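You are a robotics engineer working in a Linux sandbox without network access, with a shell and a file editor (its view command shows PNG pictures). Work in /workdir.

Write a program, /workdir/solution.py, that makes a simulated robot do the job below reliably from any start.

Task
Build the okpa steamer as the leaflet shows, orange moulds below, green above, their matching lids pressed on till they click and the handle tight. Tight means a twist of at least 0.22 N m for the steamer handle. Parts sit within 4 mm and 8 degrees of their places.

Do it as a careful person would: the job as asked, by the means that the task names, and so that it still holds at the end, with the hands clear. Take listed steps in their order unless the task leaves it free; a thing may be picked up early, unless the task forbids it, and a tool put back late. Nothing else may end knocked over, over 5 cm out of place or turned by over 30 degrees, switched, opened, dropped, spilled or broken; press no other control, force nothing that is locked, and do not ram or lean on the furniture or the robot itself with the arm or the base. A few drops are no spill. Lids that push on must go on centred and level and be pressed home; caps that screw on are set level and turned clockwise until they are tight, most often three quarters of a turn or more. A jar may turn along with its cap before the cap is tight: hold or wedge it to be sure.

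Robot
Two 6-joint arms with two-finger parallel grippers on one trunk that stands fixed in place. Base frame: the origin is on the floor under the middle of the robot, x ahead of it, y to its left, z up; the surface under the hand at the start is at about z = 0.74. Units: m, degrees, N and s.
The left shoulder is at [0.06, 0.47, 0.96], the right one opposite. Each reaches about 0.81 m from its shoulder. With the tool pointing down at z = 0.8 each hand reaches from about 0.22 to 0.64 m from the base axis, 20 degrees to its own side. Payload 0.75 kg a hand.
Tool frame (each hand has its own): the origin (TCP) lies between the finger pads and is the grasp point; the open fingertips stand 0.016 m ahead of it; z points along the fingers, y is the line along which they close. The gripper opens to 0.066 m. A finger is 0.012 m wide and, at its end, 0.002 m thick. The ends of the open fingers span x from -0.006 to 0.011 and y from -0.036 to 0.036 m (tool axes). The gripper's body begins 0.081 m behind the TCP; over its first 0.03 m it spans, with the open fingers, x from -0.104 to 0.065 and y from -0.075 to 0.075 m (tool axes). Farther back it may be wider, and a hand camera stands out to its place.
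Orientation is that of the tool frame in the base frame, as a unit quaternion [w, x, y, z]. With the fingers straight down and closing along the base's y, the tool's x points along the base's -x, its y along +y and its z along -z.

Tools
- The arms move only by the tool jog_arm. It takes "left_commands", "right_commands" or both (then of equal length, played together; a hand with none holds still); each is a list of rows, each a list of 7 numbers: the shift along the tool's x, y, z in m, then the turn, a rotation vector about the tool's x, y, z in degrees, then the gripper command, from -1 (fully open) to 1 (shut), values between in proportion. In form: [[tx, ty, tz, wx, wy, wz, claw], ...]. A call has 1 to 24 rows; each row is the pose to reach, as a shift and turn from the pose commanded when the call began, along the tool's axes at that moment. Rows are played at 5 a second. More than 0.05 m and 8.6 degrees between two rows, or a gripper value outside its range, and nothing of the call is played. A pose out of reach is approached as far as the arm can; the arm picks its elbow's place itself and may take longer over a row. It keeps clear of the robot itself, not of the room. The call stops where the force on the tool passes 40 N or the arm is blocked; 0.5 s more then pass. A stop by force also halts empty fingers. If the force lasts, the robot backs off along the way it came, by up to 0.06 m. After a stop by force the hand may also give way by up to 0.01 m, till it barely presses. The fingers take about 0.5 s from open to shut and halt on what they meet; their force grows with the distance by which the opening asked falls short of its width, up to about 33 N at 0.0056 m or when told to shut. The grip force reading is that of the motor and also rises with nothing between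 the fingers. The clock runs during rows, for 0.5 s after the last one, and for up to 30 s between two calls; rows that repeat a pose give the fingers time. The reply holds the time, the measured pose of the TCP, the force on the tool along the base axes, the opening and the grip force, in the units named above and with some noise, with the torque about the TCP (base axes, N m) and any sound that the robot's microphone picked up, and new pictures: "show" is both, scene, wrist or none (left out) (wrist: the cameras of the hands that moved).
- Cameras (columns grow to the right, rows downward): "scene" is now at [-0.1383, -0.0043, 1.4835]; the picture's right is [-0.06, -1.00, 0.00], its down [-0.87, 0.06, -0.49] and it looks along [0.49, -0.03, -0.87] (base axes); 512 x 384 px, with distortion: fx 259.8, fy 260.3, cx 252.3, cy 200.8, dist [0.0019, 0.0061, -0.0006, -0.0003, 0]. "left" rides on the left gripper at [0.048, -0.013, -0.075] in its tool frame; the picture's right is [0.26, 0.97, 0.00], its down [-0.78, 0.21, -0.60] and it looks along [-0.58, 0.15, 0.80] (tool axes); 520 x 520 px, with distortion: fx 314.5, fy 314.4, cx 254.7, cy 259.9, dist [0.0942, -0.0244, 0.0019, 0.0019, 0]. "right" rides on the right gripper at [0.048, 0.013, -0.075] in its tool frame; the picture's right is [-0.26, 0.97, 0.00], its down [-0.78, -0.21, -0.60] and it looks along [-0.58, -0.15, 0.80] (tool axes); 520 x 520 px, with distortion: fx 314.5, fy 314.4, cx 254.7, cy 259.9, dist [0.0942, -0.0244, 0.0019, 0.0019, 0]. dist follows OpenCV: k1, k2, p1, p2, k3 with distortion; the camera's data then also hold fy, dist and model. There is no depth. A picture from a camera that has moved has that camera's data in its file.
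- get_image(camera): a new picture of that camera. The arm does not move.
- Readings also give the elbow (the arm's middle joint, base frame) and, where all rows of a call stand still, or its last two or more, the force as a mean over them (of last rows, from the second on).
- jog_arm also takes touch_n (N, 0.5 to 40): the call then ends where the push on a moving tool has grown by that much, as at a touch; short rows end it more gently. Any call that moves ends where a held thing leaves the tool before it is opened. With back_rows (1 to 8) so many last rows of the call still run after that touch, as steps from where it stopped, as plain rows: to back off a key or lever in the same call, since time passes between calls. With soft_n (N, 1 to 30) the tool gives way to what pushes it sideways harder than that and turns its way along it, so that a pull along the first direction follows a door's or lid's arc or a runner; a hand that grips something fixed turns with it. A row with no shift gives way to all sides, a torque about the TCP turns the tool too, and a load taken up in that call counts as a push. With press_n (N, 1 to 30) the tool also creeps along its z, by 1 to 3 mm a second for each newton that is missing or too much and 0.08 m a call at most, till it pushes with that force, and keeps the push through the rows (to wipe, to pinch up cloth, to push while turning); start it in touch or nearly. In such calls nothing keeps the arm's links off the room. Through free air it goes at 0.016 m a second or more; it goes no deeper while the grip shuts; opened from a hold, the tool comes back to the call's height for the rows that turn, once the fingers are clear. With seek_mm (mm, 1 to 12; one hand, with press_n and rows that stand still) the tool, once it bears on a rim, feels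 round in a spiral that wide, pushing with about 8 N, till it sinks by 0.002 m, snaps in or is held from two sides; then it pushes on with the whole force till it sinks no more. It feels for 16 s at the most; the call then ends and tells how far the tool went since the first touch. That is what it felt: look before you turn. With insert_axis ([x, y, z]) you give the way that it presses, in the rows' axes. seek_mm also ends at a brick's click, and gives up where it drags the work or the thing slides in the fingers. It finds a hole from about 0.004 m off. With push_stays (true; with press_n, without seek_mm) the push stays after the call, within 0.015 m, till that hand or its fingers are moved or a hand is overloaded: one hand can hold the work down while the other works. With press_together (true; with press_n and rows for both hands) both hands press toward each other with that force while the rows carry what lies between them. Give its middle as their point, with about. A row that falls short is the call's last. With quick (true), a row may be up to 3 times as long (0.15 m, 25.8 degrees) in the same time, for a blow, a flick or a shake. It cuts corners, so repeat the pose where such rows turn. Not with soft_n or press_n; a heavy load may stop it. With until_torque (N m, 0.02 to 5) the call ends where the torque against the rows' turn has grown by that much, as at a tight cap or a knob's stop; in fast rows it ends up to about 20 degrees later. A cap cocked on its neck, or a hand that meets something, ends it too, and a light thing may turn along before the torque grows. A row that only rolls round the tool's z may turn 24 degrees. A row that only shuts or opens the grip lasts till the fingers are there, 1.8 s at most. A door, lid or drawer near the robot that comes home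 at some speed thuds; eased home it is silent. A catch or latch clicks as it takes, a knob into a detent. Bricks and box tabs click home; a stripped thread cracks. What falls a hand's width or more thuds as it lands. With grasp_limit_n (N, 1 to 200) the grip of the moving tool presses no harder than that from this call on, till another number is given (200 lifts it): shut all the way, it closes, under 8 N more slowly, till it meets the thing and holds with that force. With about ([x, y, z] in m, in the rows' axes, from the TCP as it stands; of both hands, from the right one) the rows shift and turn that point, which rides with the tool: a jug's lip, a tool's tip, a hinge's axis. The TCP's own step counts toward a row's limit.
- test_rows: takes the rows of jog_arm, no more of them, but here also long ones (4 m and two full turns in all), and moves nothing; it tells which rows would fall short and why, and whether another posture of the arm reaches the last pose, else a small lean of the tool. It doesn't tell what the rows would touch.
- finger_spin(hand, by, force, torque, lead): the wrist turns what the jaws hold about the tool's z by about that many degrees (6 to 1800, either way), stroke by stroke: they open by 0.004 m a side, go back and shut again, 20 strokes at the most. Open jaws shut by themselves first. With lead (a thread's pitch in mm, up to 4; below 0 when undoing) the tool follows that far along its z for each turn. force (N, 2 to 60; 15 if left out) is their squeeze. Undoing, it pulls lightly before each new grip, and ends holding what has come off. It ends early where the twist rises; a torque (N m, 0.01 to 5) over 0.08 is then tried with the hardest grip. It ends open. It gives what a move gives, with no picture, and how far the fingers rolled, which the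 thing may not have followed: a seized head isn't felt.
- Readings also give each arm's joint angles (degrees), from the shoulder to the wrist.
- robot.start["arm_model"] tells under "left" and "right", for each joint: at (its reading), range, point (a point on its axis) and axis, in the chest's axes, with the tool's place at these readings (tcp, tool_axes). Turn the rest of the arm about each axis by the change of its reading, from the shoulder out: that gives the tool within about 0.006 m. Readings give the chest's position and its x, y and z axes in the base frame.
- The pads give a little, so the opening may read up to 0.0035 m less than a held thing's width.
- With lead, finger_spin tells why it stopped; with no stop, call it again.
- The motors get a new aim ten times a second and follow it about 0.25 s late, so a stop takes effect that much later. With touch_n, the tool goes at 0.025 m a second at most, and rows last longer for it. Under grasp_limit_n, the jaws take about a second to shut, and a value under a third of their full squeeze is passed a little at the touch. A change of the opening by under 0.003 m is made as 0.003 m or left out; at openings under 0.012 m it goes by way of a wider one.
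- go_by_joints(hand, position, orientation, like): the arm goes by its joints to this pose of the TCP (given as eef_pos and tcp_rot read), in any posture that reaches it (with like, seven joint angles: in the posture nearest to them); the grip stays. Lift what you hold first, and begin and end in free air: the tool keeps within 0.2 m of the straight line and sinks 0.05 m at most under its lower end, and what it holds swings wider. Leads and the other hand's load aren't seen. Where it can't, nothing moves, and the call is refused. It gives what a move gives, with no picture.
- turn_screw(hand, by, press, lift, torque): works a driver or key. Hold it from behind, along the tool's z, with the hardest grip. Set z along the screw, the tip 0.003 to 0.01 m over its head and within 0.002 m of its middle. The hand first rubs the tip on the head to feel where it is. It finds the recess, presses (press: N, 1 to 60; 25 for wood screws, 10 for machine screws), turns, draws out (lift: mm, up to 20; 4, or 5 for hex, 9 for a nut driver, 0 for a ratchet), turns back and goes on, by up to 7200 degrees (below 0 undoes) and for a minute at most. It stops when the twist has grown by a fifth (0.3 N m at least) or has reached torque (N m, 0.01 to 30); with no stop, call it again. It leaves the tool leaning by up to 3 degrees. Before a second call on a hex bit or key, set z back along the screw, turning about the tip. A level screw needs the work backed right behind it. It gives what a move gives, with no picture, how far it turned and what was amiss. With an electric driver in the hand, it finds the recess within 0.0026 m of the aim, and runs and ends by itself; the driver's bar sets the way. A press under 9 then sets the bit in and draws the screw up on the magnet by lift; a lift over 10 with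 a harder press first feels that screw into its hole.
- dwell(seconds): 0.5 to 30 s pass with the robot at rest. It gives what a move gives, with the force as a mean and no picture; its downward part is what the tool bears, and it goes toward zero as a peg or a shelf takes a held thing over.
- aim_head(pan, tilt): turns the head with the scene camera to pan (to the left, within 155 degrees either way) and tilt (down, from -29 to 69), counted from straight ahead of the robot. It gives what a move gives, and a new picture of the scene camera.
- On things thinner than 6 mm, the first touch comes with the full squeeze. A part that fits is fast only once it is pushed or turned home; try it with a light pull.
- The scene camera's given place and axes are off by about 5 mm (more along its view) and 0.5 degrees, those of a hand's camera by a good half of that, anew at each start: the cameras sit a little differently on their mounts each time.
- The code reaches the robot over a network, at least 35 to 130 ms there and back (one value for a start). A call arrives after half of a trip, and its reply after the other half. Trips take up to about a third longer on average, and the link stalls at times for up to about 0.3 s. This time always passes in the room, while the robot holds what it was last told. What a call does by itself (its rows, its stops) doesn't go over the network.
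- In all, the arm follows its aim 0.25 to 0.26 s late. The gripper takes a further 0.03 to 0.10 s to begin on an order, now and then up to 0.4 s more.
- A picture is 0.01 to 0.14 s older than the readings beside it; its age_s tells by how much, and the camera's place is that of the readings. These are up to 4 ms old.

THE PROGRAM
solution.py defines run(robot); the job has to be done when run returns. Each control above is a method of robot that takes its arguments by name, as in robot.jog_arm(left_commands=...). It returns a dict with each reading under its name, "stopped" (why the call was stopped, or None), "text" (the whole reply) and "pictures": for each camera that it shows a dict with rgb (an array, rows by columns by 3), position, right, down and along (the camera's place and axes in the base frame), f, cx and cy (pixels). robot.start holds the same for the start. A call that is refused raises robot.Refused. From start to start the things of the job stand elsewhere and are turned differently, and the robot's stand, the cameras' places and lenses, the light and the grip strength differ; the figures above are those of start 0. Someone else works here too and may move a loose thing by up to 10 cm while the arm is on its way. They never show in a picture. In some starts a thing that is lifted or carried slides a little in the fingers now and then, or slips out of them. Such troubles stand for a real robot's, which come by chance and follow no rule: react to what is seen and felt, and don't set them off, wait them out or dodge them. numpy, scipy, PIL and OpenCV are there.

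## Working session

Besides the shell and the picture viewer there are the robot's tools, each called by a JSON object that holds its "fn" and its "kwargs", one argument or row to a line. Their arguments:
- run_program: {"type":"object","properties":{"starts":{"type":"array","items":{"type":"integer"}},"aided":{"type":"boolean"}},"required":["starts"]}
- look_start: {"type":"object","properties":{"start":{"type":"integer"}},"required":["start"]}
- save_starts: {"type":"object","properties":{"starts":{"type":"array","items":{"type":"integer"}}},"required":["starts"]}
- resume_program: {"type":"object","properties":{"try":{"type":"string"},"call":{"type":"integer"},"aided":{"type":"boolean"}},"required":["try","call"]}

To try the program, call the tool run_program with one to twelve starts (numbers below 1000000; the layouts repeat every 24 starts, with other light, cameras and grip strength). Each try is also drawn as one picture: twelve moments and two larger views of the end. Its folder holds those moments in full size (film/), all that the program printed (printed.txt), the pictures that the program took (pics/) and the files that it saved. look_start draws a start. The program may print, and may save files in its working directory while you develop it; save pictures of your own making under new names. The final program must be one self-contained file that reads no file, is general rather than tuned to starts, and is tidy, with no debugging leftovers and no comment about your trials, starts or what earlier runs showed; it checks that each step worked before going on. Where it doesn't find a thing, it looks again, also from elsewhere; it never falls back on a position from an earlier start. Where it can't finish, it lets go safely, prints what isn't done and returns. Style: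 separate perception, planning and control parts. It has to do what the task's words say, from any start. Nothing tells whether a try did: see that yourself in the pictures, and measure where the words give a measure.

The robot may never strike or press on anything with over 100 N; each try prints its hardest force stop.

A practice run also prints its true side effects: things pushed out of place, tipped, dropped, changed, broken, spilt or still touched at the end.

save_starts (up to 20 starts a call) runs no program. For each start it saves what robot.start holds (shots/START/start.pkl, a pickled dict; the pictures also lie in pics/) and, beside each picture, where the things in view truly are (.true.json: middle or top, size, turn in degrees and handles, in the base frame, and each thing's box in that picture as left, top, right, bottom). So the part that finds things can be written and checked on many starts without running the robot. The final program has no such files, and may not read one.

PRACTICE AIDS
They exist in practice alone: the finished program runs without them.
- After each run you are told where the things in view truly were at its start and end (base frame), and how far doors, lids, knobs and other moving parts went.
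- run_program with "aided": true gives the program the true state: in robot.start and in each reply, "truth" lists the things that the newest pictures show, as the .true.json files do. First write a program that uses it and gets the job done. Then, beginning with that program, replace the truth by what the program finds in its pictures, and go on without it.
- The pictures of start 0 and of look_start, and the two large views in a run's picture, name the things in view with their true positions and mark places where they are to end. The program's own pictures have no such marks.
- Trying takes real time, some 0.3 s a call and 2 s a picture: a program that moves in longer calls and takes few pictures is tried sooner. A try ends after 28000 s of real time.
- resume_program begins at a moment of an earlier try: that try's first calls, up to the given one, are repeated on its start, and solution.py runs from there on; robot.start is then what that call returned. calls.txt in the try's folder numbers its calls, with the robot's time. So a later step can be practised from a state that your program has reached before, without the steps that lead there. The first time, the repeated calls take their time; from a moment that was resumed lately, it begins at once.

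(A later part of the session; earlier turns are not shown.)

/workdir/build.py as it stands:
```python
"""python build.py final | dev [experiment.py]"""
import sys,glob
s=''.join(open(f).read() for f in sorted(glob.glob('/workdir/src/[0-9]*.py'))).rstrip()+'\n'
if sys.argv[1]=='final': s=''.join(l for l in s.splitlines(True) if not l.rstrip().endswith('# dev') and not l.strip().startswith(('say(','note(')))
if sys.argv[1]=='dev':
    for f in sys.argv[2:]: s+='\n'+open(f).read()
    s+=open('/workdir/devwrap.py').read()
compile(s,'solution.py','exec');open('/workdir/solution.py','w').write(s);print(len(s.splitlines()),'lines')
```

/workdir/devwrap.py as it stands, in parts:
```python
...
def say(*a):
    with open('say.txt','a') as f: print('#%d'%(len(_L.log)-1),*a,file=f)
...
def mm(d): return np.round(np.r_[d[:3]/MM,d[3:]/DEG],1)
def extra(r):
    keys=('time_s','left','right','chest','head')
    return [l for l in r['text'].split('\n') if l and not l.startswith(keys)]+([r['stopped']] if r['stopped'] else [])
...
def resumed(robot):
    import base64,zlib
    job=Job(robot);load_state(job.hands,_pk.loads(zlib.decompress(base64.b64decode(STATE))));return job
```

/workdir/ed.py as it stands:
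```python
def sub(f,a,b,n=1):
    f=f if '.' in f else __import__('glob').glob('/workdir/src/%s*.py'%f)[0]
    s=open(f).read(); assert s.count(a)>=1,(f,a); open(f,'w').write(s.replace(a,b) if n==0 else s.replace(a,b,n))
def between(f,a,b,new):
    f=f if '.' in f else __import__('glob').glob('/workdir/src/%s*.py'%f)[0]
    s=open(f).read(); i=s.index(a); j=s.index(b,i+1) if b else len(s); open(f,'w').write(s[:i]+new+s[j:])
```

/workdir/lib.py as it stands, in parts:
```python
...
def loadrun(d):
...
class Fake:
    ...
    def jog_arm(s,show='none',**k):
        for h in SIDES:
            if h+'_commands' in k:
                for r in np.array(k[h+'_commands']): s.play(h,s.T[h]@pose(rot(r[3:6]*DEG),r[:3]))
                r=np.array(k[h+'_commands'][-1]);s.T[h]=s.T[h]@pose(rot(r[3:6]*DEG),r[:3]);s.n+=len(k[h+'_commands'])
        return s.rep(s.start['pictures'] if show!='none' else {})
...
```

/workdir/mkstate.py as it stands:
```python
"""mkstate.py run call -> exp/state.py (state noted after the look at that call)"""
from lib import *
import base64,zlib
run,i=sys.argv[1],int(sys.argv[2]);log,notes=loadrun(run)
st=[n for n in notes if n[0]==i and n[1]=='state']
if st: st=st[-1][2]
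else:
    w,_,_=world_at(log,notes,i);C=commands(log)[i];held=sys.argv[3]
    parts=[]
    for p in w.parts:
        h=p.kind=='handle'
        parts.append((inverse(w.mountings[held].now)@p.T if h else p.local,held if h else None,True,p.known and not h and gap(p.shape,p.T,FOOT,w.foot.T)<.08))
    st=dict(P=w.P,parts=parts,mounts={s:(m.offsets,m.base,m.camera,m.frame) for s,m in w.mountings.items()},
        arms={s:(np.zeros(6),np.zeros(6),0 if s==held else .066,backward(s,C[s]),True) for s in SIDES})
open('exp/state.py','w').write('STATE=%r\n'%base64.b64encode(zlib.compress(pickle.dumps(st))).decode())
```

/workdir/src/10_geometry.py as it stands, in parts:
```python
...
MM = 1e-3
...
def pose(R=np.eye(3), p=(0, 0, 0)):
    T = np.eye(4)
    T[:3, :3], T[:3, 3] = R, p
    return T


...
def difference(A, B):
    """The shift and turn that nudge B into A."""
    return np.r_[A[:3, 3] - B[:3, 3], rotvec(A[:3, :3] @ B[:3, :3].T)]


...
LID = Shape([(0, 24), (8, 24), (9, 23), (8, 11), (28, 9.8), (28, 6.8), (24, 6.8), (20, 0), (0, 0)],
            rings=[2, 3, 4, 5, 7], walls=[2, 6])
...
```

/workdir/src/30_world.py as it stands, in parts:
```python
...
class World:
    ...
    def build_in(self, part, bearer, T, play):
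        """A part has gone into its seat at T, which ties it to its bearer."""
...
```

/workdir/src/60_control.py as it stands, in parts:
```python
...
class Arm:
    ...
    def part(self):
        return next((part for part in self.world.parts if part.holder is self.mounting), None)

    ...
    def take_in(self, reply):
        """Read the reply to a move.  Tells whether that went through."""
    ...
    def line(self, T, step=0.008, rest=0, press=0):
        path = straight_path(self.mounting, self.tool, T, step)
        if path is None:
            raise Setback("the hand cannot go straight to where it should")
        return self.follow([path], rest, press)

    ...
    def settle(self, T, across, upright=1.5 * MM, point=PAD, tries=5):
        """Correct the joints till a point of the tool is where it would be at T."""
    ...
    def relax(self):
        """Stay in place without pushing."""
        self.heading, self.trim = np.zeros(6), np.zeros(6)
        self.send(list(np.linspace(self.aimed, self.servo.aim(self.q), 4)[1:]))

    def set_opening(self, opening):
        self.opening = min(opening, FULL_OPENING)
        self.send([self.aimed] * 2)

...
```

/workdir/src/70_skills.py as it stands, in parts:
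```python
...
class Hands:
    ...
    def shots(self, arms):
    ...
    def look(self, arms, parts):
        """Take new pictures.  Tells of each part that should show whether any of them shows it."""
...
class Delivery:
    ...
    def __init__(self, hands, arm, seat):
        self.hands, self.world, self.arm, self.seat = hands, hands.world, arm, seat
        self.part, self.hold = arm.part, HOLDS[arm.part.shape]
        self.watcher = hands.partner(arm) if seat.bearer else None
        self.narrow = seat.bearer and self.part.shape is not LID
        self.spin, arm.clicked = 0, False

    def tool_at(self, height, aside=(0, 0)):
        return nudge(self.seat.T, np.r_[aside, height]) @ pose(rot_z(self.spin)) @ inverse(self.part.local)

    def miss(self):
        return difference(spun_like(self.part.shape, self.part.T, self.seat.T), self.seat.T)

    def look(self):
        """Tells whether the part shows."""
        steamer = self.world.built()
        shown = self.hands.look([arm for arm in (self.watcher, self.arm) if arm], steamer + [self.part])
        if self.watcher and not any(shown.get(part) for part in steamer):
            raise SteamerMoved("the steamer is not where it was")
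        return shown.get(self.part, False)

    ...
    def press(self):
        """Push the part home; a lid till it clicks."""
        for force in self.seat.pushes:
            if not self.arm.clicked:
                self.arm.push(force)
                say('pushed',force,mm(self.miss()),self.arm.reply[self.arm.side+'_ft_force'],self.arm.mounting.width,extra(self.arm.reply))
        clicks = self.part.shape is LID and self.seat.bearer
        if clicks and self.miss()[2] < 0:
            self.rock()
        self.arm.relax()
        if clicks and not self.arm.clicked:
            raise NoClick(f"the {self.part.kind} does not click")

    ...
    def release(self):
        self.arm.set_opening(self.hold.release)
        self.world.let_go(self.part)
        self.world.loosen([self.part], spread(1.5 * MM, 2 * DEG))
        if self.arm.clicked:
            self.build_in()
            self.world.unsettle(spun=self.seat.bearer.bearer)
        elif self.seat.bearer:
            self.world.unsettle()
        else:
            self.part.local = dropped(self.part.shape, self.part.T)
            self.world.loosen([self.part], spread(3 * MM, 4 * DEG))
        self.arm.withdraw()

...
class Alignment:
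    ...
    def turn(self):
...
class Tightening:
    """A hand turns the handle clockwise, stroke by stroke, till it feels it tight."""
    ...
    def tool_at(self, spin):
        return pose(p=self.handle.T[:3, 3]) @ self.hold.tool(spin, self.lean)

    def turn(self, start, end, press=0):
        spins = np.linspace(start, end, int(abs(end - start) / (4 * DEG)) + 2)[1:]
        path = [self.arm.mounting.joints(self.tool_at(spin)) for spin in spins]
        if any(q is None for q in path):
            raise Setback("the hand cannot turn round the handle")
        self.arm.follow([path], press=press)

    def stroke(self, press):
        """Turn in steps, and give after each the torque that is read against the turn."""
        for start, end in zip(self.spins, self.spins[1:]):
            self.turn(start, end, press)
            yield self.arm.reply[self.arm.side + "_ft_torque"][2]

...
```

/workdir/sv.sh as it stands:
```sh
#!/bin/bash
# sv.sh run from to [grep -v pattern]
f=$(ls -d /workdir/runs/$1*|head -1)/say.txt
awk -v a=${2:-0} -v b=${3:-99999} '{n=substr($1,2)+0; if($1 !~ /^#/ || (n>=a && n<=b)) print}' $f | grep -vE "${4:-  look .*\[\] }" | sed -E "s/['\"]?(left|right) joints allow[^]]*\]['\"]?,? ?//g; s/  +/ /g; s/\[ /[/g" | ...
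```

```bash
cd /workdir && export OMP_NUM_THREADS=1 && cat exp/e5.py; python - <<'E'
from lib import *
log,notes=pickle.load(open('runs/023_start219/log.pkl','rb'))
for i in range(len(log)-1,0,-1):
    r=log[i][2]
    if r.get('truth') and r.get('pictures'):
        for t in r['truth']: print(t)
        break
E
```

```text
def experiment(robot):
    job=resumed(robot);h=job.hands;w=job.world
    handle=[p for p in w.parts if p.kind=='handle'][0];arm=h.arms['right']
    hold=HOLDS[HANDLE];side=arm.side;t1,t2=[p for p in w.parts if p.kind=='tier']
    cost,lean,a,b=plan_stroke(w,side,handle);watcher=h.partner(arm)
    say('stroke',cost,lean/DEG,a/DEG,b/DEG,side)
    def tool(spin): return pose(p=np.r_[w.foot.T[:2,3],handle.T[2,3]])@hold.tool(lean,spin)
    total=0;y0=yaw_of(t1.T)
    for k in range(6):
        arm.follow([[arm.mounting.joints(tool(x)) for x in np.linspace(b,a,int((a-b)/(4*DEG))+2)[1:]]])
        arm.settle(tool(a),1.2*MM);arm.set_opening(0)
        n=int((a-b)/(15*DEG))+1;sp=np.linspace(a,b,n+1);row=[]
        for s0,s1 in zip(sp,sp[1:]):
            path=[arm.mounting.joints(tool(x)) for x in np.linspace(s0,s1,5)[1:]]
            e=arm.follow([path],press=3);r=arm.reply
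            total+=s0-s1
            row.append('%.1f/%.2f'%(e[5]/DEG,r[side+'_ft_torque'][2]))
            row+=[x for x in extra(r) if 'allow' not in x]
        say('turn %.0f'%(total/DEG),*row)
        arm.relax();arm.set_opening(hold.release)
        w.loosen([handle],spread(1*MM,1*DEG));w.loosen(w.built(),spread(np.array([2,2,0])*MM,np.array([0,0,1])*DEG))
        h.look([watcher,arm],w.built()+[handle])
        say('stroke end z %.1f'%((handle.T[2,3]-w.foot.T[2,3])/MM),'yaw t1 %.1f t2 %.1f'%(yaw_of(t1.T)/DEG,yaw_of(t2.T)/DEG),w.foot.T[:2,3]/MM,[(t['name'][8:],t['yaw']) for t in _L.log[-1][2].get('truth',[]) if 'steamer' in t['name']])
{'name': 'steamer foot', 'centre': [0.486, 0.09, 0.815], 'size': [0.176, 0.176, 0.15], 'yaw': -23.0, 'tilt': 0, 'foot_top_z': [0.74, 0.89]}
{'name': 'steamer tier', 'centre': [0.486, 0.09, 0.786], 'size': [0.19, 0.19, 0.025], 'yaw': 17.0, 'tilt': 0, 'foot_top_z': [0.774, 0.799]}
{'name': 'orange mould', 'centre': [0.544, 0.077, 0.779], 'size': [0.057, 0.057, 0.048], 'yaw': 3.0, 'tilt': 0, 'foot_top_z': [0.755, 0.803]}
{'name': 'orange mould', 'centre': [0.468, 0.148, 0.779], 'size': [0.057, 0.057, 0.048], 'yaw': -170.0, 'tilt': 0, 'foot_top_z': [0.755, 0.803]}
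{'name': 'orange mould', 'centre': [0.445, 0.046, 0.779], 'size': [0.057, 0.057, 0.048], 'yaw': 175.0, 'tilt': 0, 'foot_top_z': [0.755, 0.803]}
{'name': 'steamer tier', 'centre': [0.486, 0.09, 0.861], 'size': [0.19, 0.19, 0.025], 'yaw': 18.0, 'tilt': 0, 'foot_top_z': [0.849, 0.874]}
{'name': 'green mould', 'centre': [0.446, 0.046, 0.854], 'size': [0.057, 0.057, 0.048], 'yaw': -4.0, 'tilt': 0, 'foot_top_z': [0.83, 0.878]}
{'name': 'green mould', 'centre': [0.467, 0.148, 0.854], 'size': [0.057, 0.057, 0.048], 'yaw': 4.0, 'tilt': 0, 'foot_top_z': [0.83, 0.878]}
{'name': 'green mould', 'centre': [0.544, 0.076, 0.854], 'size': [0.057, 0.057, 0.048], 'yaw': -60.0, 'tilt': 0, 'foot_top_z': [0.83, 0.878]}
{'name': 'spacer tube', 'centre': [0.486, 0.09, 0.824], 'size': [0.022, 0.021, 0.05], 'yaw': 86.0, 'tilt': 0, 'foot_top_z': [0.799, 0.849]}
{'name': 'orange lid', 'centre': [0.544, 0.077, 0.809], 'size': [0.056, 0.056, 0.024], 'yaw': -98.0, 'tilt': 0, 'foot_top_z': [0.797, 0.821]}
{'name': 'orange lid', 'centre': [0.468, 0.148, 0.809], 'size': [0.056, 0.056, 0.024], 'yaw': 108.0, 'tilt': 0, 'foot_top_z': [0.797, 0.821]}
{'name': 'orange lid', 'centre': [0.445, 0.046, 0.809], 'size': [0.056, 0.056, 0.024], 'yaw': 79.0, 'tilt': 0, 'foot_top_z': [0.797, 0.821]}
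{'name': 'green lid', 'centre': [0.446, 0.046, 0.884], 'size': [0.056, 0.056, 0.024], 'yaw': 57.0, 'tilt': 0, 'foot_top_z': [0.872, 0.896]}
{'name': 'green lid', 'centre': [0.467, 0.148, 0.884], 'size': [0.056, 0.056, 0.024], 'yaw': -84.0, 'tilt': 0, 'foot_top_z': [0.872, 0.896]}
{'name': 'green lid', 'centre': [0.544, 0.076, 0.884], 'size': [0.056, 0.056, 0.024], 'yaw': 106.0, 'tilt': 0, 'foot_top_z': [0.872, 0.896]}
```

```bash
cd /workdir && export OMP_NUM_THREADS=1 && python - <<'E'
from ed import *
sub('70','''        self.narrow = seat.bearer and self.part.shape is not LID
''','''        self.narrow = seat.bearer and self.part.shape is not LID
        self.clicks = seat.bearer and self.part.shape is LID
''')
sub('70','''        clicks = self.part.shape is LID and self.seat.bearer
        if clicks and self.miss()[2] < 0:
''','''        if self.clicks and self.miss()[2] < 0:
''')
sub('70','''        if clicks and not self.arm.clicked:''','''        if self.clicks and not self.arm.clicked:''')
sub('70','''        if self.arm.clicked:
            self.build_in()''','''        if self.clicks:
            self.build_in()''')
E
W=170 ./sv.sh 023_start219 500 606 | tail -14
cat > exp/e6.py <<'E'
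def experiment(robot):
    job=resumed(robot);h=job.hands;w=job.world
    handle=[p for p in w.parts if p.kind=='handle'][0]
    t=Tightening(h,handle);arm=t.arm;cam=t.watcher.side
    def snap(tag):
        robot.get_image(camera=cam);say('snap',tag,arm.reply[arm.side+'_ft_force'],mm(difference(arm.tool,t.tool_at(cur)))[:3])
    for press in (3,3,10,10,18,18):
        t.turn(t.spins[-1],t.spins[0]);cur=t.spins[0]
        arm.settle(t.tool_at(cur),1.2*MM,tries=2);snap('P%d open'%press)
        arm.set_opening(0);snap('shut')
        for cur,x in zip(t.spins[1:],t.stroke(press)): snap('%.2f'%x)
        arm.relax();snap('relax')
        arm.set_opening(t.hold.opening);snap('opened')
        t.look()
E
```

```text
#500 dip [0. -1.6] [0.2 -2.2 8. ] [0.2 -1.5 7.8]
#505 dip [-1.2 1.2] [-2.4 1.5 8. ] [-3.1 -0.3 -1.4]
#506 down [-2.4 -0.3 -1.5 0.2 0.6 0. ]
#507 pushed 4 [-1.7 0.3 -1.6 0.3 0.2 0. ] [-0.6, 3.7, 8.2] 0.0345 []
#511 released [-1.4 -0. -0.9 -0.1 0.1 0. ] 0.8682170003929067
#511 stroke left 20.0 100.00000000000001
#529 friction [0.11, 0.11, 0.06, 0.1, 0.1, 0.1, 0.11, 0.12]
#545 twists [3 3 3 5 2 3 4 4] gap 6.5 3
#559 twists [1 3 6 5 1 0 2 5] gap 6.2 3
#573 twists [3 5 4 2 -1 3 3 2] gap 6.0 3
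#587 twists [1 2 4 4 0 2 4 2] gap 5.7 3
#601 twists [0 2 4 4 3 5 9 8] gap 5.4 3
```

```bash
cd /workdir && export OMP_NUM_THREADS=1 && python - <<'E'
from lib import *
log,notes=pickle.load(open('runs/023_start219/log.pkl','rb'))
print([n[0] for n in notes if n[1]=='state' and 510<n[0]<600])
E
python mkstate.py 023_start219 543 && python build.py dev exp/state.py exp/e6.py; sed -n 540,547p runs/023_start219/calls.txt | cut -c1-150
```

```text
[511, 520, 543, 557, 571, 585, 599]
2401 lines
540 1347.7 s jog_arm
541 1349.0 s jog_arm
542 1350.2 s jog_arm
543 1351.0 s jog_arm
544 1358.0 s jog_arm
545 1359.3 s jog_arm
546 1361.0 s jog_arm
547 1362.8 s jog_arm
```

{"fn": "resume_program", "kwargs": {
  "try": "023_start219",
  "call": 543,
  "aided": true
}}

```text
start 219: the program ran to its end; ended at 1512 s after 161 calls; force stops 0; side effects: none; picture: runs/024_start219/film.png
truly, at the start (base frame, m): steamer foot middle [0.509, 0.075, 0.815], turned -5.0 degrees; steamer tier middle [0.507, 0.488, 0.761], turned 73.0 degrees; orange mould middle [0.29, 0.55, 0.764], turned -83.0 degrees; orange mould middle [0.307, 0.367, 0.773], turned -90.0 degrees; orange mould middle [0.582, 0.225, 0.773], turned -156.0 degrees; steamer tier middle [0.528, -0.271, 0.761], turned -88.0 degrees; green mould middle [0.332, -0.459, 0.764], turned -174.0 degrees; green mould middle [0.335, -0.248, 0.773], turned -88.0 degrees; green mould middle [0.333, -0.16, 0.773], turned -88.0 degrees; spacer tube middle [0.502, 0.3, 0.774], turned 134.0 degrees; orange lid middle [0.308, 0.015, 0.752], turned -70.0 degrees; orange lid middle [0.311, 0.285, 0.761], turned -158.0 degrees; orange lid middle [0.32, 0.11, 0.752], turned 136.0 degrees; green lid middle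 [0.615, -0.111, 0.761], turned 52.0 degrees; green lid middle [0.297, -0.081, 0.757], turned -76.0 degrees; green lid middle [0.459, -0.123, 0.761], turned 105.0 degrees
truly, at the end (base frame, m): steamer foot middle [0.503, 0.079, 0.815], turned -8.0 degrees; steamer tier middle [0.503, 0.079, 0.786], turned 32.0 degrees; orange mould middle [0.471, 0.13, 0.779], turned -116.0 degrees; orange mould middle [0.475, 0.026, 0.779], turned -166.0 degrees; steamer tier middle [0.503, 0.079, 0.861], turned 33.0 degrees; green mould middle [0.475, 0.026, 0.854], turned 14.0 degrees; green mould middle [0.471, 0.129, 0.854], turned 20.0 degrees; green mould middle [0.563, 0.081, 0.854], turned -43.0 degrees; orange lid middle [0.471, 0.13, 0.809], turned 162.0 degrees; orange lid middle [0.475, 0.026, 0.809], turned 98.0 degrees; green lid middle [0.475, 0.026, 0.884], turned 75.0 degrees; green lid middle [0.471, 0.129, 0.884], turned -67.0 degrees; green lid middle [0.563, 0.081, 0.884], turned 124.0 degrees; steamer handle middle [0.503, 0.079, 0.913], turned -166.0 degrees; upper tier board middle [0.463, -0.233, 0.744], turned -88.0 degrees; lower tier board middle [0.435, 0.355, 0.744], turned -90.0 degrees
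calls 162 real 454 cpu 12 MB 173
```

```bash
cd /workdir && export OMP_NUM_THREADS=1 && cat > t33.py <<'E'
from lib import *
log,notes=loadrun(sys.argv[1]);S=[l for l in open(glob.glob('runs/%s*'%sys.argv[1])[0]+'/say.txt') if ' snap ' in l]
ims=[]
for l in S:
    i=int(l.split()[0][1:]);p=list(log[i][2]['pictures'].values())[0];ims.append(cv2.imread(p['file']))
cv2.imwrite('tmp/a.png',np.hstack([ims[0],ims[5]]))
print(len(ims))
E
python t33.py 024
```

```text
72
```

View /workdir/tmp/a.png

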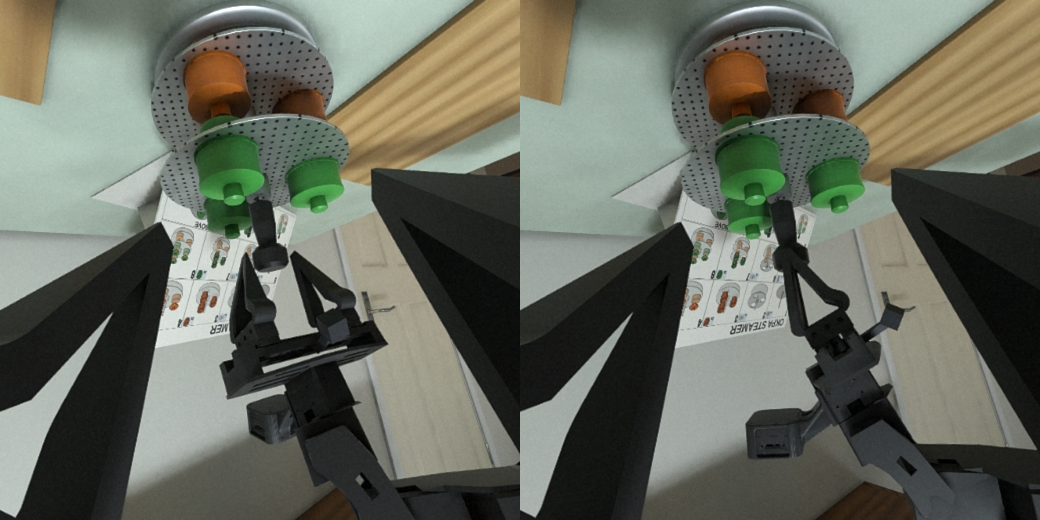

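```bash
cd /workdir && export OMP_NUM_THREADS=1 && cat > t33.py <<'E'
from lib import *
log,notes=loadrun(sys.argv[1]);S=[l for l in open(glob.glob('runs/%s*'%sys.argv[1])[0]+'/say.txt') if ' snap ' in l]
P={'foot':(190,2,290,24),'low':(262,45,330,85),'up':(255,118,340,150),'knob':(300,190,335,218)}
def sh(a,b,box):
    x0,y0,x1,y1=box;W=np.eye(2,3,dtype=np.float32);W[:,2]=x0,y0
    try: _,W=cv2.findTransformECC(a[y0:y1,x0:x1],b,W,cv2.MOTION_TRANSLATION,(3,60,1e-5),None,3)
    except cv2.error: return np.array([9,9.])
    return W[:,2]-(x0,y0)
prev=None
for l in S:
    i=int(l.split()[0][1:]);p=list(log[i][2]['pictures'].values())[0];im=cv2.imread(p['file'],0).astype(np.float32)
    if ' open ' in l: prev=im;print()
    print(' '.join('%5.1f%5.1f |'%tuple(sh(prev,im,b)) for b in P.values()),l.strip().split(' snap ')[1][:60]);prev=im
E
python t33.py 024
```

```text
 -0.0  0.0 |  -0.0  0.0 |  -0.0  0.1 |   0.0  0.0 | P3 open [-12.2, 13.5, -3.8] [-0.3  0.7  0.2]
  0.5  0.0 |   0.5  0.1 |   0.8  0.1 |   0.5  0.2 | shut [-9.9, 11.5, 0.0] [-0.2 -0.3  0.3]
 -0.1  0.0 |  -0.1  0.1 |  -0.1  0.2 |  -0.1  0.1 | 0.14 [11.7, -13.5, 3.2] [-0.1 -0.4  0.2]
 -0.0  0.0 |  -0.0  0.1 |  -0.0  0.1 |  -0.0  0.3 | 0.13 [11.3, -11.8, 3.2] [-0.  -0.4  0.3]
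  0.0  0.1 |  -0.0  0.1 |   0.0  0.1 |   0.3 -0.2 | 0.16 [11.4, -11.1, 4.3] [-0.1 -0.4  0.3]
  0.1  0.0 |   0.0  0.1 |   0.1  0.1 |   0.1  0.0 | 0.15 [12.9, -12.2, 4.2] [-0.3 -0.3  0.2]
 -0.1  0.0 |  -0.1  0.0 |  -0.1  0.1 |  -0.1  0.1 | 0.16 [-10.5, 7.6, 1.0] [-0.1 -0.5  0.2]
 -0.1  0.0 |  -0.1  0.1 |  -0.1  0.1 |  -0.1  0.0 | 0.16 [-9.2, 5.4, 1.6] [-0.2 -0.7 -0. ]
  0.1  0.1 |   0.0  0.0 |   0.1  0.2 |   0.1 -0.0 | 0.15 [-11.1, 7.0, 0.8] [-0.3 -0.6 -0.1]
 -0.1  0.1 |  -0.0  0.1 |  -0.0  0.1 |  -0.0  0.1 | 0.14 [-13.3, 8.5, 0.3] [-0.3 -0.5 -0.2]
 -0.0  0.0 |  -0.0  0.0 |  -0.0  0.2 |   0.0  0.1 | relax [7.3, -4.5, 2.2] [-0.2 -0.5 -0.2]
  0.0  0.0 |   0.0  0.0 |   0.1  0.1 |   0.1  0.0 | opened [7.2, -5.1, 1.1] [-0.4 -0.8 -0. ]

 -0.0  0.0 |  -0.0  0.0 |  -0.0  0.1 |   0.0  0.0 | P3 open [-12.5, 13.8, -3.5] [-0.2  1.1 -0.2]
  0.9 -0.7 |   1.3 -0.2 |   1.6 -0.3 |   1.1 -0.1 | shut [-11.5, 12.6, -0.3] [-0.8 -1.   0. ]
  0.2 -0.2 |   0.4 -0.0 |   0.5 -0.0 |   0.2  0.2 | 0.15 [13.8, -15.2, 3.3] [-1.1 -0.8 -0.1]
  0.0 -0.0 |   0.1 -0.0 |   0.1  0.1 |   0.0  0.3 | 0.13 [5.4, -6.4, 1.0] [-1.3 -0.7 -0.3]
 -0.0  0.0 |  -0.0  0.0 |  -0.0  0.1 |   0.1 -0.2 | 0.10 [10.4, -11.4, 3.5] [-1.2 -0.7 -0.3]
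 -0.0  0.1 |   0.0  0.0 |   0.0  0.1 |   0.0  0.0 | 0.14 [10.6, -11.6, 4.2] [-1.2 -0.7 -0.4]
 -0.0  0.1 |  -0.0  0.0 |  -0.0  0.1 |  -0.0  0.1 | 0.15 [-7.5, 5.6, 1.2] [-1.3 -1.  -0.6]
 -0.1 -0.0 |  -0.1  0.1 |  -0.2  0.1 |  -0.2  0.1 | 0.17 [-9.0, 4.9, 1.7] [-1.2 -1.1 -0.6]
 -0.0  0.0 |  -0.0  0.1 |  -0.0  0.1 |   0.1 -0.0 | 0.12 [-9.3, 5.3, 1.4] [-1.  -1.2 -0.7]
  0.1  0.0 |   0.1  0.0 |   0.2  0.1 |   0.2  0.0 | 0.19 [-11.4, 6.6, -0.8] [-1.4 -1.  -0.8]
 -0.1 -0.0 |  -0.1  0.1 |  -0.1  0.1 |  -0.1 -0.0 | relax [10.9, -6.8, 2.7] [-1.2 -1.  -0.8]
  0.0  0.1 |   0.1  0.0 |   0.0  0.1 |   0.1  0.1 | opened [11.8, -8.9, 3.3] [-1.1 -1.3 -1.5]

 -0.0  0.0 |  -0.0  0.0 |  -0.0  0.1 |   0.0  0.0 | P10 open [-12.1, 13.1, -3.3] [0.4 0.9 0.4]
  0.6 -0.0 |   0.7  0.0 |   0.6  0.1 |   0.6  0.1 | shut [-1.9, 1.7, 1.2] [ 0.7 -0.9  0.3]
  0.6 -1.0 |   1.2 -0.4 |   1.6 -0.5 |   0.5 -0.0 | 0.19 [11.7, -13.3, 9.3] [-0.4 -1.   0.2]
 -0.1 -0.1 |   0.1 -0.0 |   0.1  0.0 |   0.0  0.4 | 0.18 [10.1, -12.1, 9.0] [-0.4 -1.4  0.1]
  0.0  0.0 |   0.1  0.0 |   0.1  0.1 |   0.3 -0.3 | 0.19 [11.9, -11.2, 8.2] [-0.5 -1.4  0.1]
  0.1 -0.0 |   0.1  0.0 |   0.1  0.1 |   0.1  0.0 | 0.11 [5.6, -5.9, 5.4] [-0.5 -1.3 -0. ]
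 -0.2  0.0 |  -0.2  0.0 |  -0.2  0.1 |  -0.2  0.1 | 0.18 [-5.8, 2.7, 9.5] [-0.6 -1.5 -0.1]
  0.0  0.0 |   0.0  0.0 |   0.0  0.1 |   0.0  0.1 | 0.15 [-7.7, 3.4, 9.5] [-0.7 -1.7 -0.3]
 -0.0  0.0 |   0.0  0.0 |   0.1  0.1 |   0.1 -0.1 | 0.19 [-7.6, 3.7, 9.1] [-1.1 -1.8 -0.3]
 -0.0  0.0 |  -0.1  0.0 |  -0.0  0.1 |  -0.0  0.0 | 0.13 [-9.6, 4.9, 9.1] [-1.1 -1.9 -0.4]
 -0.1 -0.0 |   0.0  0.0 |   0.1  0.1 |   0.1  0.1 | relax [9.0, -7.6, 2.3] [-1.2 -1.9 -0.4]
  0.1  0.0 |   0.0  0.0 |   0.0  0.1 |   0.1  0.0 | opened [9.7, -7.4, 2.5] [-1.  -2.4 -0.2]

 -0.0  0.0 |  -0.0  0.0 |  -0.0  0.1 |   0.0  0.0 | P10 open [6.8, -5.1, -0.1] [ 0.6  0.6 -1.6]
  1.1 -0.4 |   1.1 -0.2 |   0.5 -0.3 |   0.3 -0.2 | shut [13.8, -13.9, 4.3] [ 0.  -0.5 -1.4]
  0.7 -0.9 |   0.9 -0.6 |   1.5 -0.6 |   0.5 -0.1 | 0.14 [10.7, -12.6, 8.9] [-0.9 -0.8 -1.3]
  0.0  0.0 |   0.1  0.0 |   0.1  0.0 |   0.1  0.4 | 0.17 [11.1, -13.8, 7.9] [-0.9 -0.8 -1.5]
 -0.0 -0.0 |   0.1 -0.0 |   0.1  0.0 |   0.3 -0.3 | 0.09 [11.1, -11.6, 7.6] [-1.  -1.  -1.5]
 -0.0  0.0 |   0.0  0.0 |   0.0  0.1 |   0.1  0.0 | 0.13 [10.5, -11.1, 7.4] [-1.2 -0.9 -1.4]
 -0.1  0.0 |  -0.1  0.0 |  -0.1  0.0 |  -0.1  0.1 | 0.15 [-6.0, 4.8, 7.6] [-1.2 -1.2 -1.6]
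 -0.1  0.0 |  -0.0  0.0 |  -0.0  0.1 |   0.0  0.1 | 0.14 [-8.3, 4.2, 7.8] [-1.2 -1.4 -1.7]
 -0.0  0.0 |  -0.0  0.0 |  -0.0  0.1 |   0.1 -0.1 | 0.13 [-10.6, 5.4, 8.2] [-1.3 -1.3 -1.8]
 -0.0  0.0 |  -0.0  0.0 |   0.0  0.0 |   0.0 -0.0 | 0.13 [-10.4, 7.8, 8.0] [-1.5 -1.6 -2.1]
  0.0 -0.0 |   0.1 -0.0 |   0.1  0.1 |   0.1  0.1 | relax [14.4, -9.4, 4.2] [-1.7 -1.5 -2.1]
 -0.0  0.0 |   0.0  0.0 |   0.1  0.1 |   0.0  0.0 | opened [8.3, -6.9, 0.5] [-2.1 -1.5 -4.6]

 -0.0  0.0 |  -0.0  0.0 |   0.0  0.1 |   0.0  0.0 | P18 open [-9.6, 12.8, -3.3] [-0.4  0.9 -0.6]
  0.5 -0.0 |   0.6  0.0 |   0.5  0.1 |  -0.5  0.0 | shut [-10.9, 10.3, -0.5] [-0.1 -0.5 -0.4]
  0.1  0.1 |   0.0  0.1 |   0.1  0.1 |  -0.0  0.1 | 0.17 [10.9, -11.7, 15.7] [-0.1 -0.3 -0.6]
 -0.1 -0.0 |  -0.0 -0.0 |  -0.0  0.1 |   0.1  0.3 | 0.11 [9.0, -9.4, 15.9] [-0.3 -0.1 -0.7]
 -0.0 -0.0 |   0.0  0.0 |   0.0  0.0 |   0.2 -0.3 | 0.10 [9.3, -8.8, 15.7] [-0.5 -0.2 -0.8]
  0.0  0.0 |   0.1  0.0 |   0.1  0.1 |   0.2  0.0 | 0.09 [9.0, -8.0, 12.8] [-0.5 -0.1 -1. ]
 -0.3  0.0 |  -0.2  0.0 |  -0.3  0.1 |  -0.4  0.2 | 0.13 [-7.4, 4.1, 18.8] [-0.4 -0.8 -1.1]
 -0.1  0.1 |  -0.0  0.0 |   0.0  0.1 |   0.0  0.0 | 0.18 [-8.4, 6.1, 17.5] [-0.4 -0.7 -1.1]
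 -0.1  0.0 |  -0.0  0.0 |  -0.0  0.1 |   0.1 -0.1 | 0.16 [-10.5, 5.6, 16.9] [-0.4 -0.8 -1.4]
 -0.1  0.0 |  -0.1  0.0 |  -0.1  0.1 |  -0.1  0.0 | 0.11 [-8.1, 5.1, 17.7] [-0.4 -0.8 -1.5]
  0.1 -0.0 |   0.1 -0.0 |   0.2  0.0 |   0.2  0.1 | relax [12.5, -9.1, 5.1] [-0.4 -0.7 -1.4]
  0.1  0.0 |   0.1  0.0 |   0.1  0.1 |   0.1  0.0 | opened [9.4, -8.0, 3.0] [-0.4 -1.1 -1.4]

 -0.0  0.0 |  -0.0  0.0 |  -0.0  0.1 |   0.0  0.0 | P18 open [-11.7, 13.3, -2.3] [-0.1  1.  -0.9]
  1.3  0.1 |   1.2  0.1 |   1.6  0.1 |   1.1 -0.0 | shut [-10.3, 11.6, -0.4] [-0.   0.1 -0.6]
 -0.0  0.0 |  -0.0  0.0 |   0.0  0.1 |  -0.1  0.0 | 0.15 [9.8, -11.8, 16.0] [-0.1  0.1 -0.9]
  0.1 -0.0 |   0.1 -0.0 |   0.1  0.0 |   0.1  0.4 | 0.16 [9.9, -10.5, 15.3] [-0.1 -0.1 -1.2]
 -0.0  0.0 |   0.0 -0.0 |   0.1  0.0 |   0.3 -0.3 | 0.14 [11.0, -10.9, 14.3] [-0.2 -0.3 -1.3]
  0.0 -0.0 |   0.0 -0.0 |   0.1  0.0 |   0.1 -0.1 | 0.11 [11.9, -11.0, 15.7] [-0.4 -0.2 -1.5]
 -0.2  0.0 |  -0.2  0.0 |  -0.2  0.1 |  -0.2  0.2 | 0.13 [-5.4, 3.2, 17.6] [-0.3 -0.4 -1.5]
 -0.1  0.0 |  -0.1  0.0 |  -0.0  0.1 |  -0.1  0.0 | 0.16 [-8.6, 5.4, 15.7] [-0.4 -0.6 -1.7]
  0.0  0.0 |  -0.0  0.0 |   0.0  0.1 |   0.2 -0.1 | 0.17 [-8.0, 4.5, 16.1] [-0.6 -0.4 -1.7]
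 -0.1 -0.0 |  -0.1  0.0 |  -0.1  0.1 |  -0.1  0.0 | 0.15 [-5.4, 2.9, 16.7] [-0.7 -0.6 -1.9]
  0.1 -0.0 |   0.2 -0.0 |   0.3  0.0 |   0.3  0.0 | relax [-3.8, 3.0, -3.1] [-0.7 -0.4 -1.8]
 -0.0 -0.0 |  -0.0  0.0 |  -0.0  0.0 |  -0.0  0.0 | opened [10.5, -7.5, 3.0] [-0.8 -0.9 -1.6]
```

```bash
cd /workdir && export OMP_NUM_THREADS=1 && python t31.py 022 023 | cut -c1-220; python t32.py 022 023
```

```text
orange [1376  339    8    4    2    0    1    0    0    0    0    0    2]
green [1368  417    6    7    2    3    0    1    1    2    2]
022_start204 663 681 [-1, -1, 0, 0, 0, 7] [-3, 2]
022_start204 730 746 [0, 0, 0, 0, 5, 0] [-3, 1]
022_start212 665 681 [0, -1, 6, 1, 0, 0] [-1, 0]
022_start215 903 918 [-2, 1, 1, -10, 1] [-2, 1]
023_start216 774 791 [-1, 0, 0, 0, 0, 5] [0, -1]
023_start219 646 660 [0, -39, 0, 0, -1, 0] [-2, 1]
023_start225 708 720 [0, -3, -18, -1, 1, 1] [0, -1]
023_start230 637 651 [0, 0, 1, 0, 0, 5] [-1, 1]
023_start230 705 719 [0, 0, 0, 9, -1, -9] [0, 0]
023_start231 786 794 [1, 0, 0, 0, 8, 0] [0, 0]
023_start234 681 693 [0, 0, 0, -1, -10, 1] [-1, 0]
{'194': 0.3, '196': 0.2, '199': 0.3, '200': 0.2, '202': 0.2, '203': 0.4, '204': 0.3, '211': 0.3, '212': 0.3, '213': 0.3, '214': 0.3, '215': 0.3, '216': 0.3, '217': 0.2, '219': 0.6, '221': 0.3, '222': 0.1, '225': 0.3, '22
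('green', 'TIGHT') [ 1581 39130    18     5]
('green', 'align') [  69 1663   25    9]
('green', 'green lid') [ 228 3189  106   41]
('green', 'green mould') [ 72 952  10   2]
('green', 'handle') [  81 1737    0    0]
('green', 'rest') [ 2363 26629     0     0]
('orange', 'TIGHT') [ 1503 37439     8     1]
('orange', 'align') [  69 1743    0    0]
('orange', 'green lid') [ 227 3542    0    0]
('orange', 'green mould') [ 216 2841    0    0]
('orange', 'handle') [  77 1689    0    0]
('orange', 'orange lid') [ 225 2864  124   51]
('orange', 'orange mould') [ 76 955   6   2]
('orange', 'rest') [ 5119 55315     1     1]
('orange', 'spacer') [  78 1161    0    0]
('orange', 'tier') [  81 1039    0    0]
```

```bash
cd /workdir && export OMP_NUM_THREADS=1 && cat > exp/kick.py <<'E'
def shut_gently(arm,limit=4):
    arm.opening=0
    for n in (limit,200):
        arm.take_in(arm.robot.jog_arm(**{arm.side+'_commands':[[0,0,0,0,0,0,1]]},grasp_limit_n=n,show='none'))
        if VERBOSE: say('shut',n,arm.reply['time_s'],arm.mounting.width,arm.reply[arm.side+'_grip_force'],extra(arm.reply))
def kick_test(t,n,m):
    arm=t.arm;s0=t.spins[len(t.spins)//2]
    t.turn(t.spins[0],s0)
    for mode in ('fast','gentle'):
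        say('KICK',mode)
        for k in range(n):
            if k%10==0: base=t.tool_at(s0)
            arm.line(base@pose(p=(0,(-1)**k*1.0*MM,0)),0.002)
            if mode=='fast': arm.set_opening(0)
            else: shut_gently(arm)
            arm.set_opening(t.hold.opening)
            if VERBOSE: say('opened',arm.reply['time_s'],arm.mounting.width)
            if k%10==9 or k==n-1: t.look()
    say('KICK','turn')
    t.turn(s0,t.spins[0]);arm.settle(t.tool_at(t.spins[0]),1.2*MM,tries=2);shut_gently(arm)
    for k in range(m):
        t.turn(t.spins[0],t.spins[-1],3);t.turn(t.spins[-1],t.spins[0],3)
        if k%3==2: t.hands.shots([t.watcher,arm])
    arm.relax();arm.set_opening(t.hold.opening);t.look()
    say('KICK','end')
VERBOSE=False
E
cat > exp/e7.py <<'E'
VERBOSE=True
def experiment(robot):
    job=resumed(robot);h=job.hands;w=job.world
    handle=[p for p in w.parts if p.kind=='handle'][0]
    t=Tightening(h,handle);t.turn(t.spins[-1],t.spins[0]);kick_test(t,3,1)
E
python build.py dev exp/state.py exp/kick.py exp/e7.py
```

```text
2419 lines
```

{"fn": "resume_program", "kwargs": {
  "try": "023_start219",
  "call": 543,
  "aided": true
}}

```text
start 219: the program ran to its end; ended at 1422 s after 36 calls; force stops 0; side effects: none; picture: runs/025_start219/film.png
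truly, at the start (base frame, m): steamer foot middle [0.509, 0.075, 0.815], turned -5.0 degrees; steamer tier middle [0.507, 0.488, 0.761], turned 73.0 degrees; orange mould middle [0.29, 0.55, 0.764], turned -83.0 degrees; orange mould middle [0.307, 0.367, 0.773], turned -90.0 degrees; orange mould middle [0.582, 0.225, 0.773], turned -156.0 degrees; steamer tier middle [0.528, -0.271, 0.761], turned -88.0 degrees; green mould middle [0.332, -0.459, 0.764], turned -174.0 degrees; green mould middle [0.335, -0.248, 0.773], turned -88.0 degrees; green mould middle [0.333, -0.16, 0.773], turned -88.0 degrees; spacer tube middle [0.502, 0.3, 0.774], turned 134.0 degrees; orange lid middle [0.308, 0.015, 0.752], turned -70.0 degrees; orange lid middle [0.311, 0.285, 0.761], turned -158.0 degrees; orange lid middle [0.32, 0.11, 0.752], turned 136.0 degrees; green lid middle [0.615, -0.111, 0.761], turned 52.0 degrees; green lid middle [0.297, -0.081, 0.757], turned -76.0 degrees; green lid middle [0.459, -0.123, 0.761], turned 105.0 degrees
truly, at the end (base frame, m): steamer foot middle [0.508, 0.077, 0.815], turned -6.0 degrees; steamer tier middle [0.507, 0.077, 0.786], turned 35.0 degrees; orange mould middle [0.474, 0.126, 0.779], turned -114.0 degrees; orange mould middle [0.481, 0.024, 0.779], turned -169.0 degrees; steamer tier middle [0.508, 0.077, 0.861], turned 35.0 degrees; green mould middle [0.482, 0.023, 0.854], turned 15.0 degrees; green mould middle [0.473, 0.127, 0.854], turned 24.0 degrees; green mould middle [0.567, 0.082, 0.854], turned -41.0 degrees; orange lid middle [0.474, 0.126, 0.809], turned 165.0 degrees; orange lid middle [0.481, 0.024, 0.809], turned 95.0 degrees; green lid middle [0.482, 0.023, 0.884], turned 75.0 degrees; green lid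 middle [0.473, 0.127, 0.884], turned -64.0 degrees; green lid middle [0.567, 0.082, 0.884], turned 126.0 degrees; steamer handle middle [0.508, 0.077, 0.915], turned 76.0 degrees; upper tier board middle [0.463, -0.233, 0.744], turned -88.0 degrees; steamer leaflet middle [0.805, 0.231, 0.873], turned -109.0 degrees
calls 37 real 107 cpu 6 MB 167
```

```bash
cd /workdir && cat runs/025*/say.txt | cut -c1-200
```

```text
#0 stroke left 20.0 100.00000000000001
#3 KICK fast
#6 opened 1366.4 0.0574
#9 opened 1370.5 0.0574
#12 opened 1374.6 0.0574
#13   look ['r', 'l'] [] 13
#13 KICK gentle
#15 shut 4 1381.0 0.0354 4.4 []
#16 shut 200 1381.8 0.0345 29.6 []
#17 opened 1383.0 0.0574
#19 shut 4 1386.9 0.0354 3.8 []
#20 shut 200 1388.2 0.0345 29.4 []
#21 opened 1389.4 0.0574
#23 shut 4 1393.0 0.0351 5.4 []
#24 shut 200 1394.3 0.0345 31.6 []
#25 opened 1395.7 0.0574
#26   look ['r', 'l'] [] 13
#26 KICK turn
#28 shut 4 1404.3 0.0354 4.4 []
#29 shut 200 1405.1 0.0345 30.4 []
#36   look ['r', 'l'] [] 13
#36 KICK end
```

```bash
cd /workdir && export OMP_NUM_THREADS=1 && cat > exp/e8.py <<'E'
_work=Tightening.work;_count=[0]
def _w(self,friction,press):
    _count[0]+=1
    if _count[0]==4: kick_test(self,50,18)
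    return _work(self,friction,press)
Tightening.work=_w
E
python build.py dev exp/kick.py exp/e8.py && python t11.py 3 2>&1 | tail -3
```

```text
2418 lines
Stopped because the handle is stuck above the tier.  Not built in: nothing.  The handle is not tight.
calls 1039 real 96 cpu 95 MB 136
rows 6182
```

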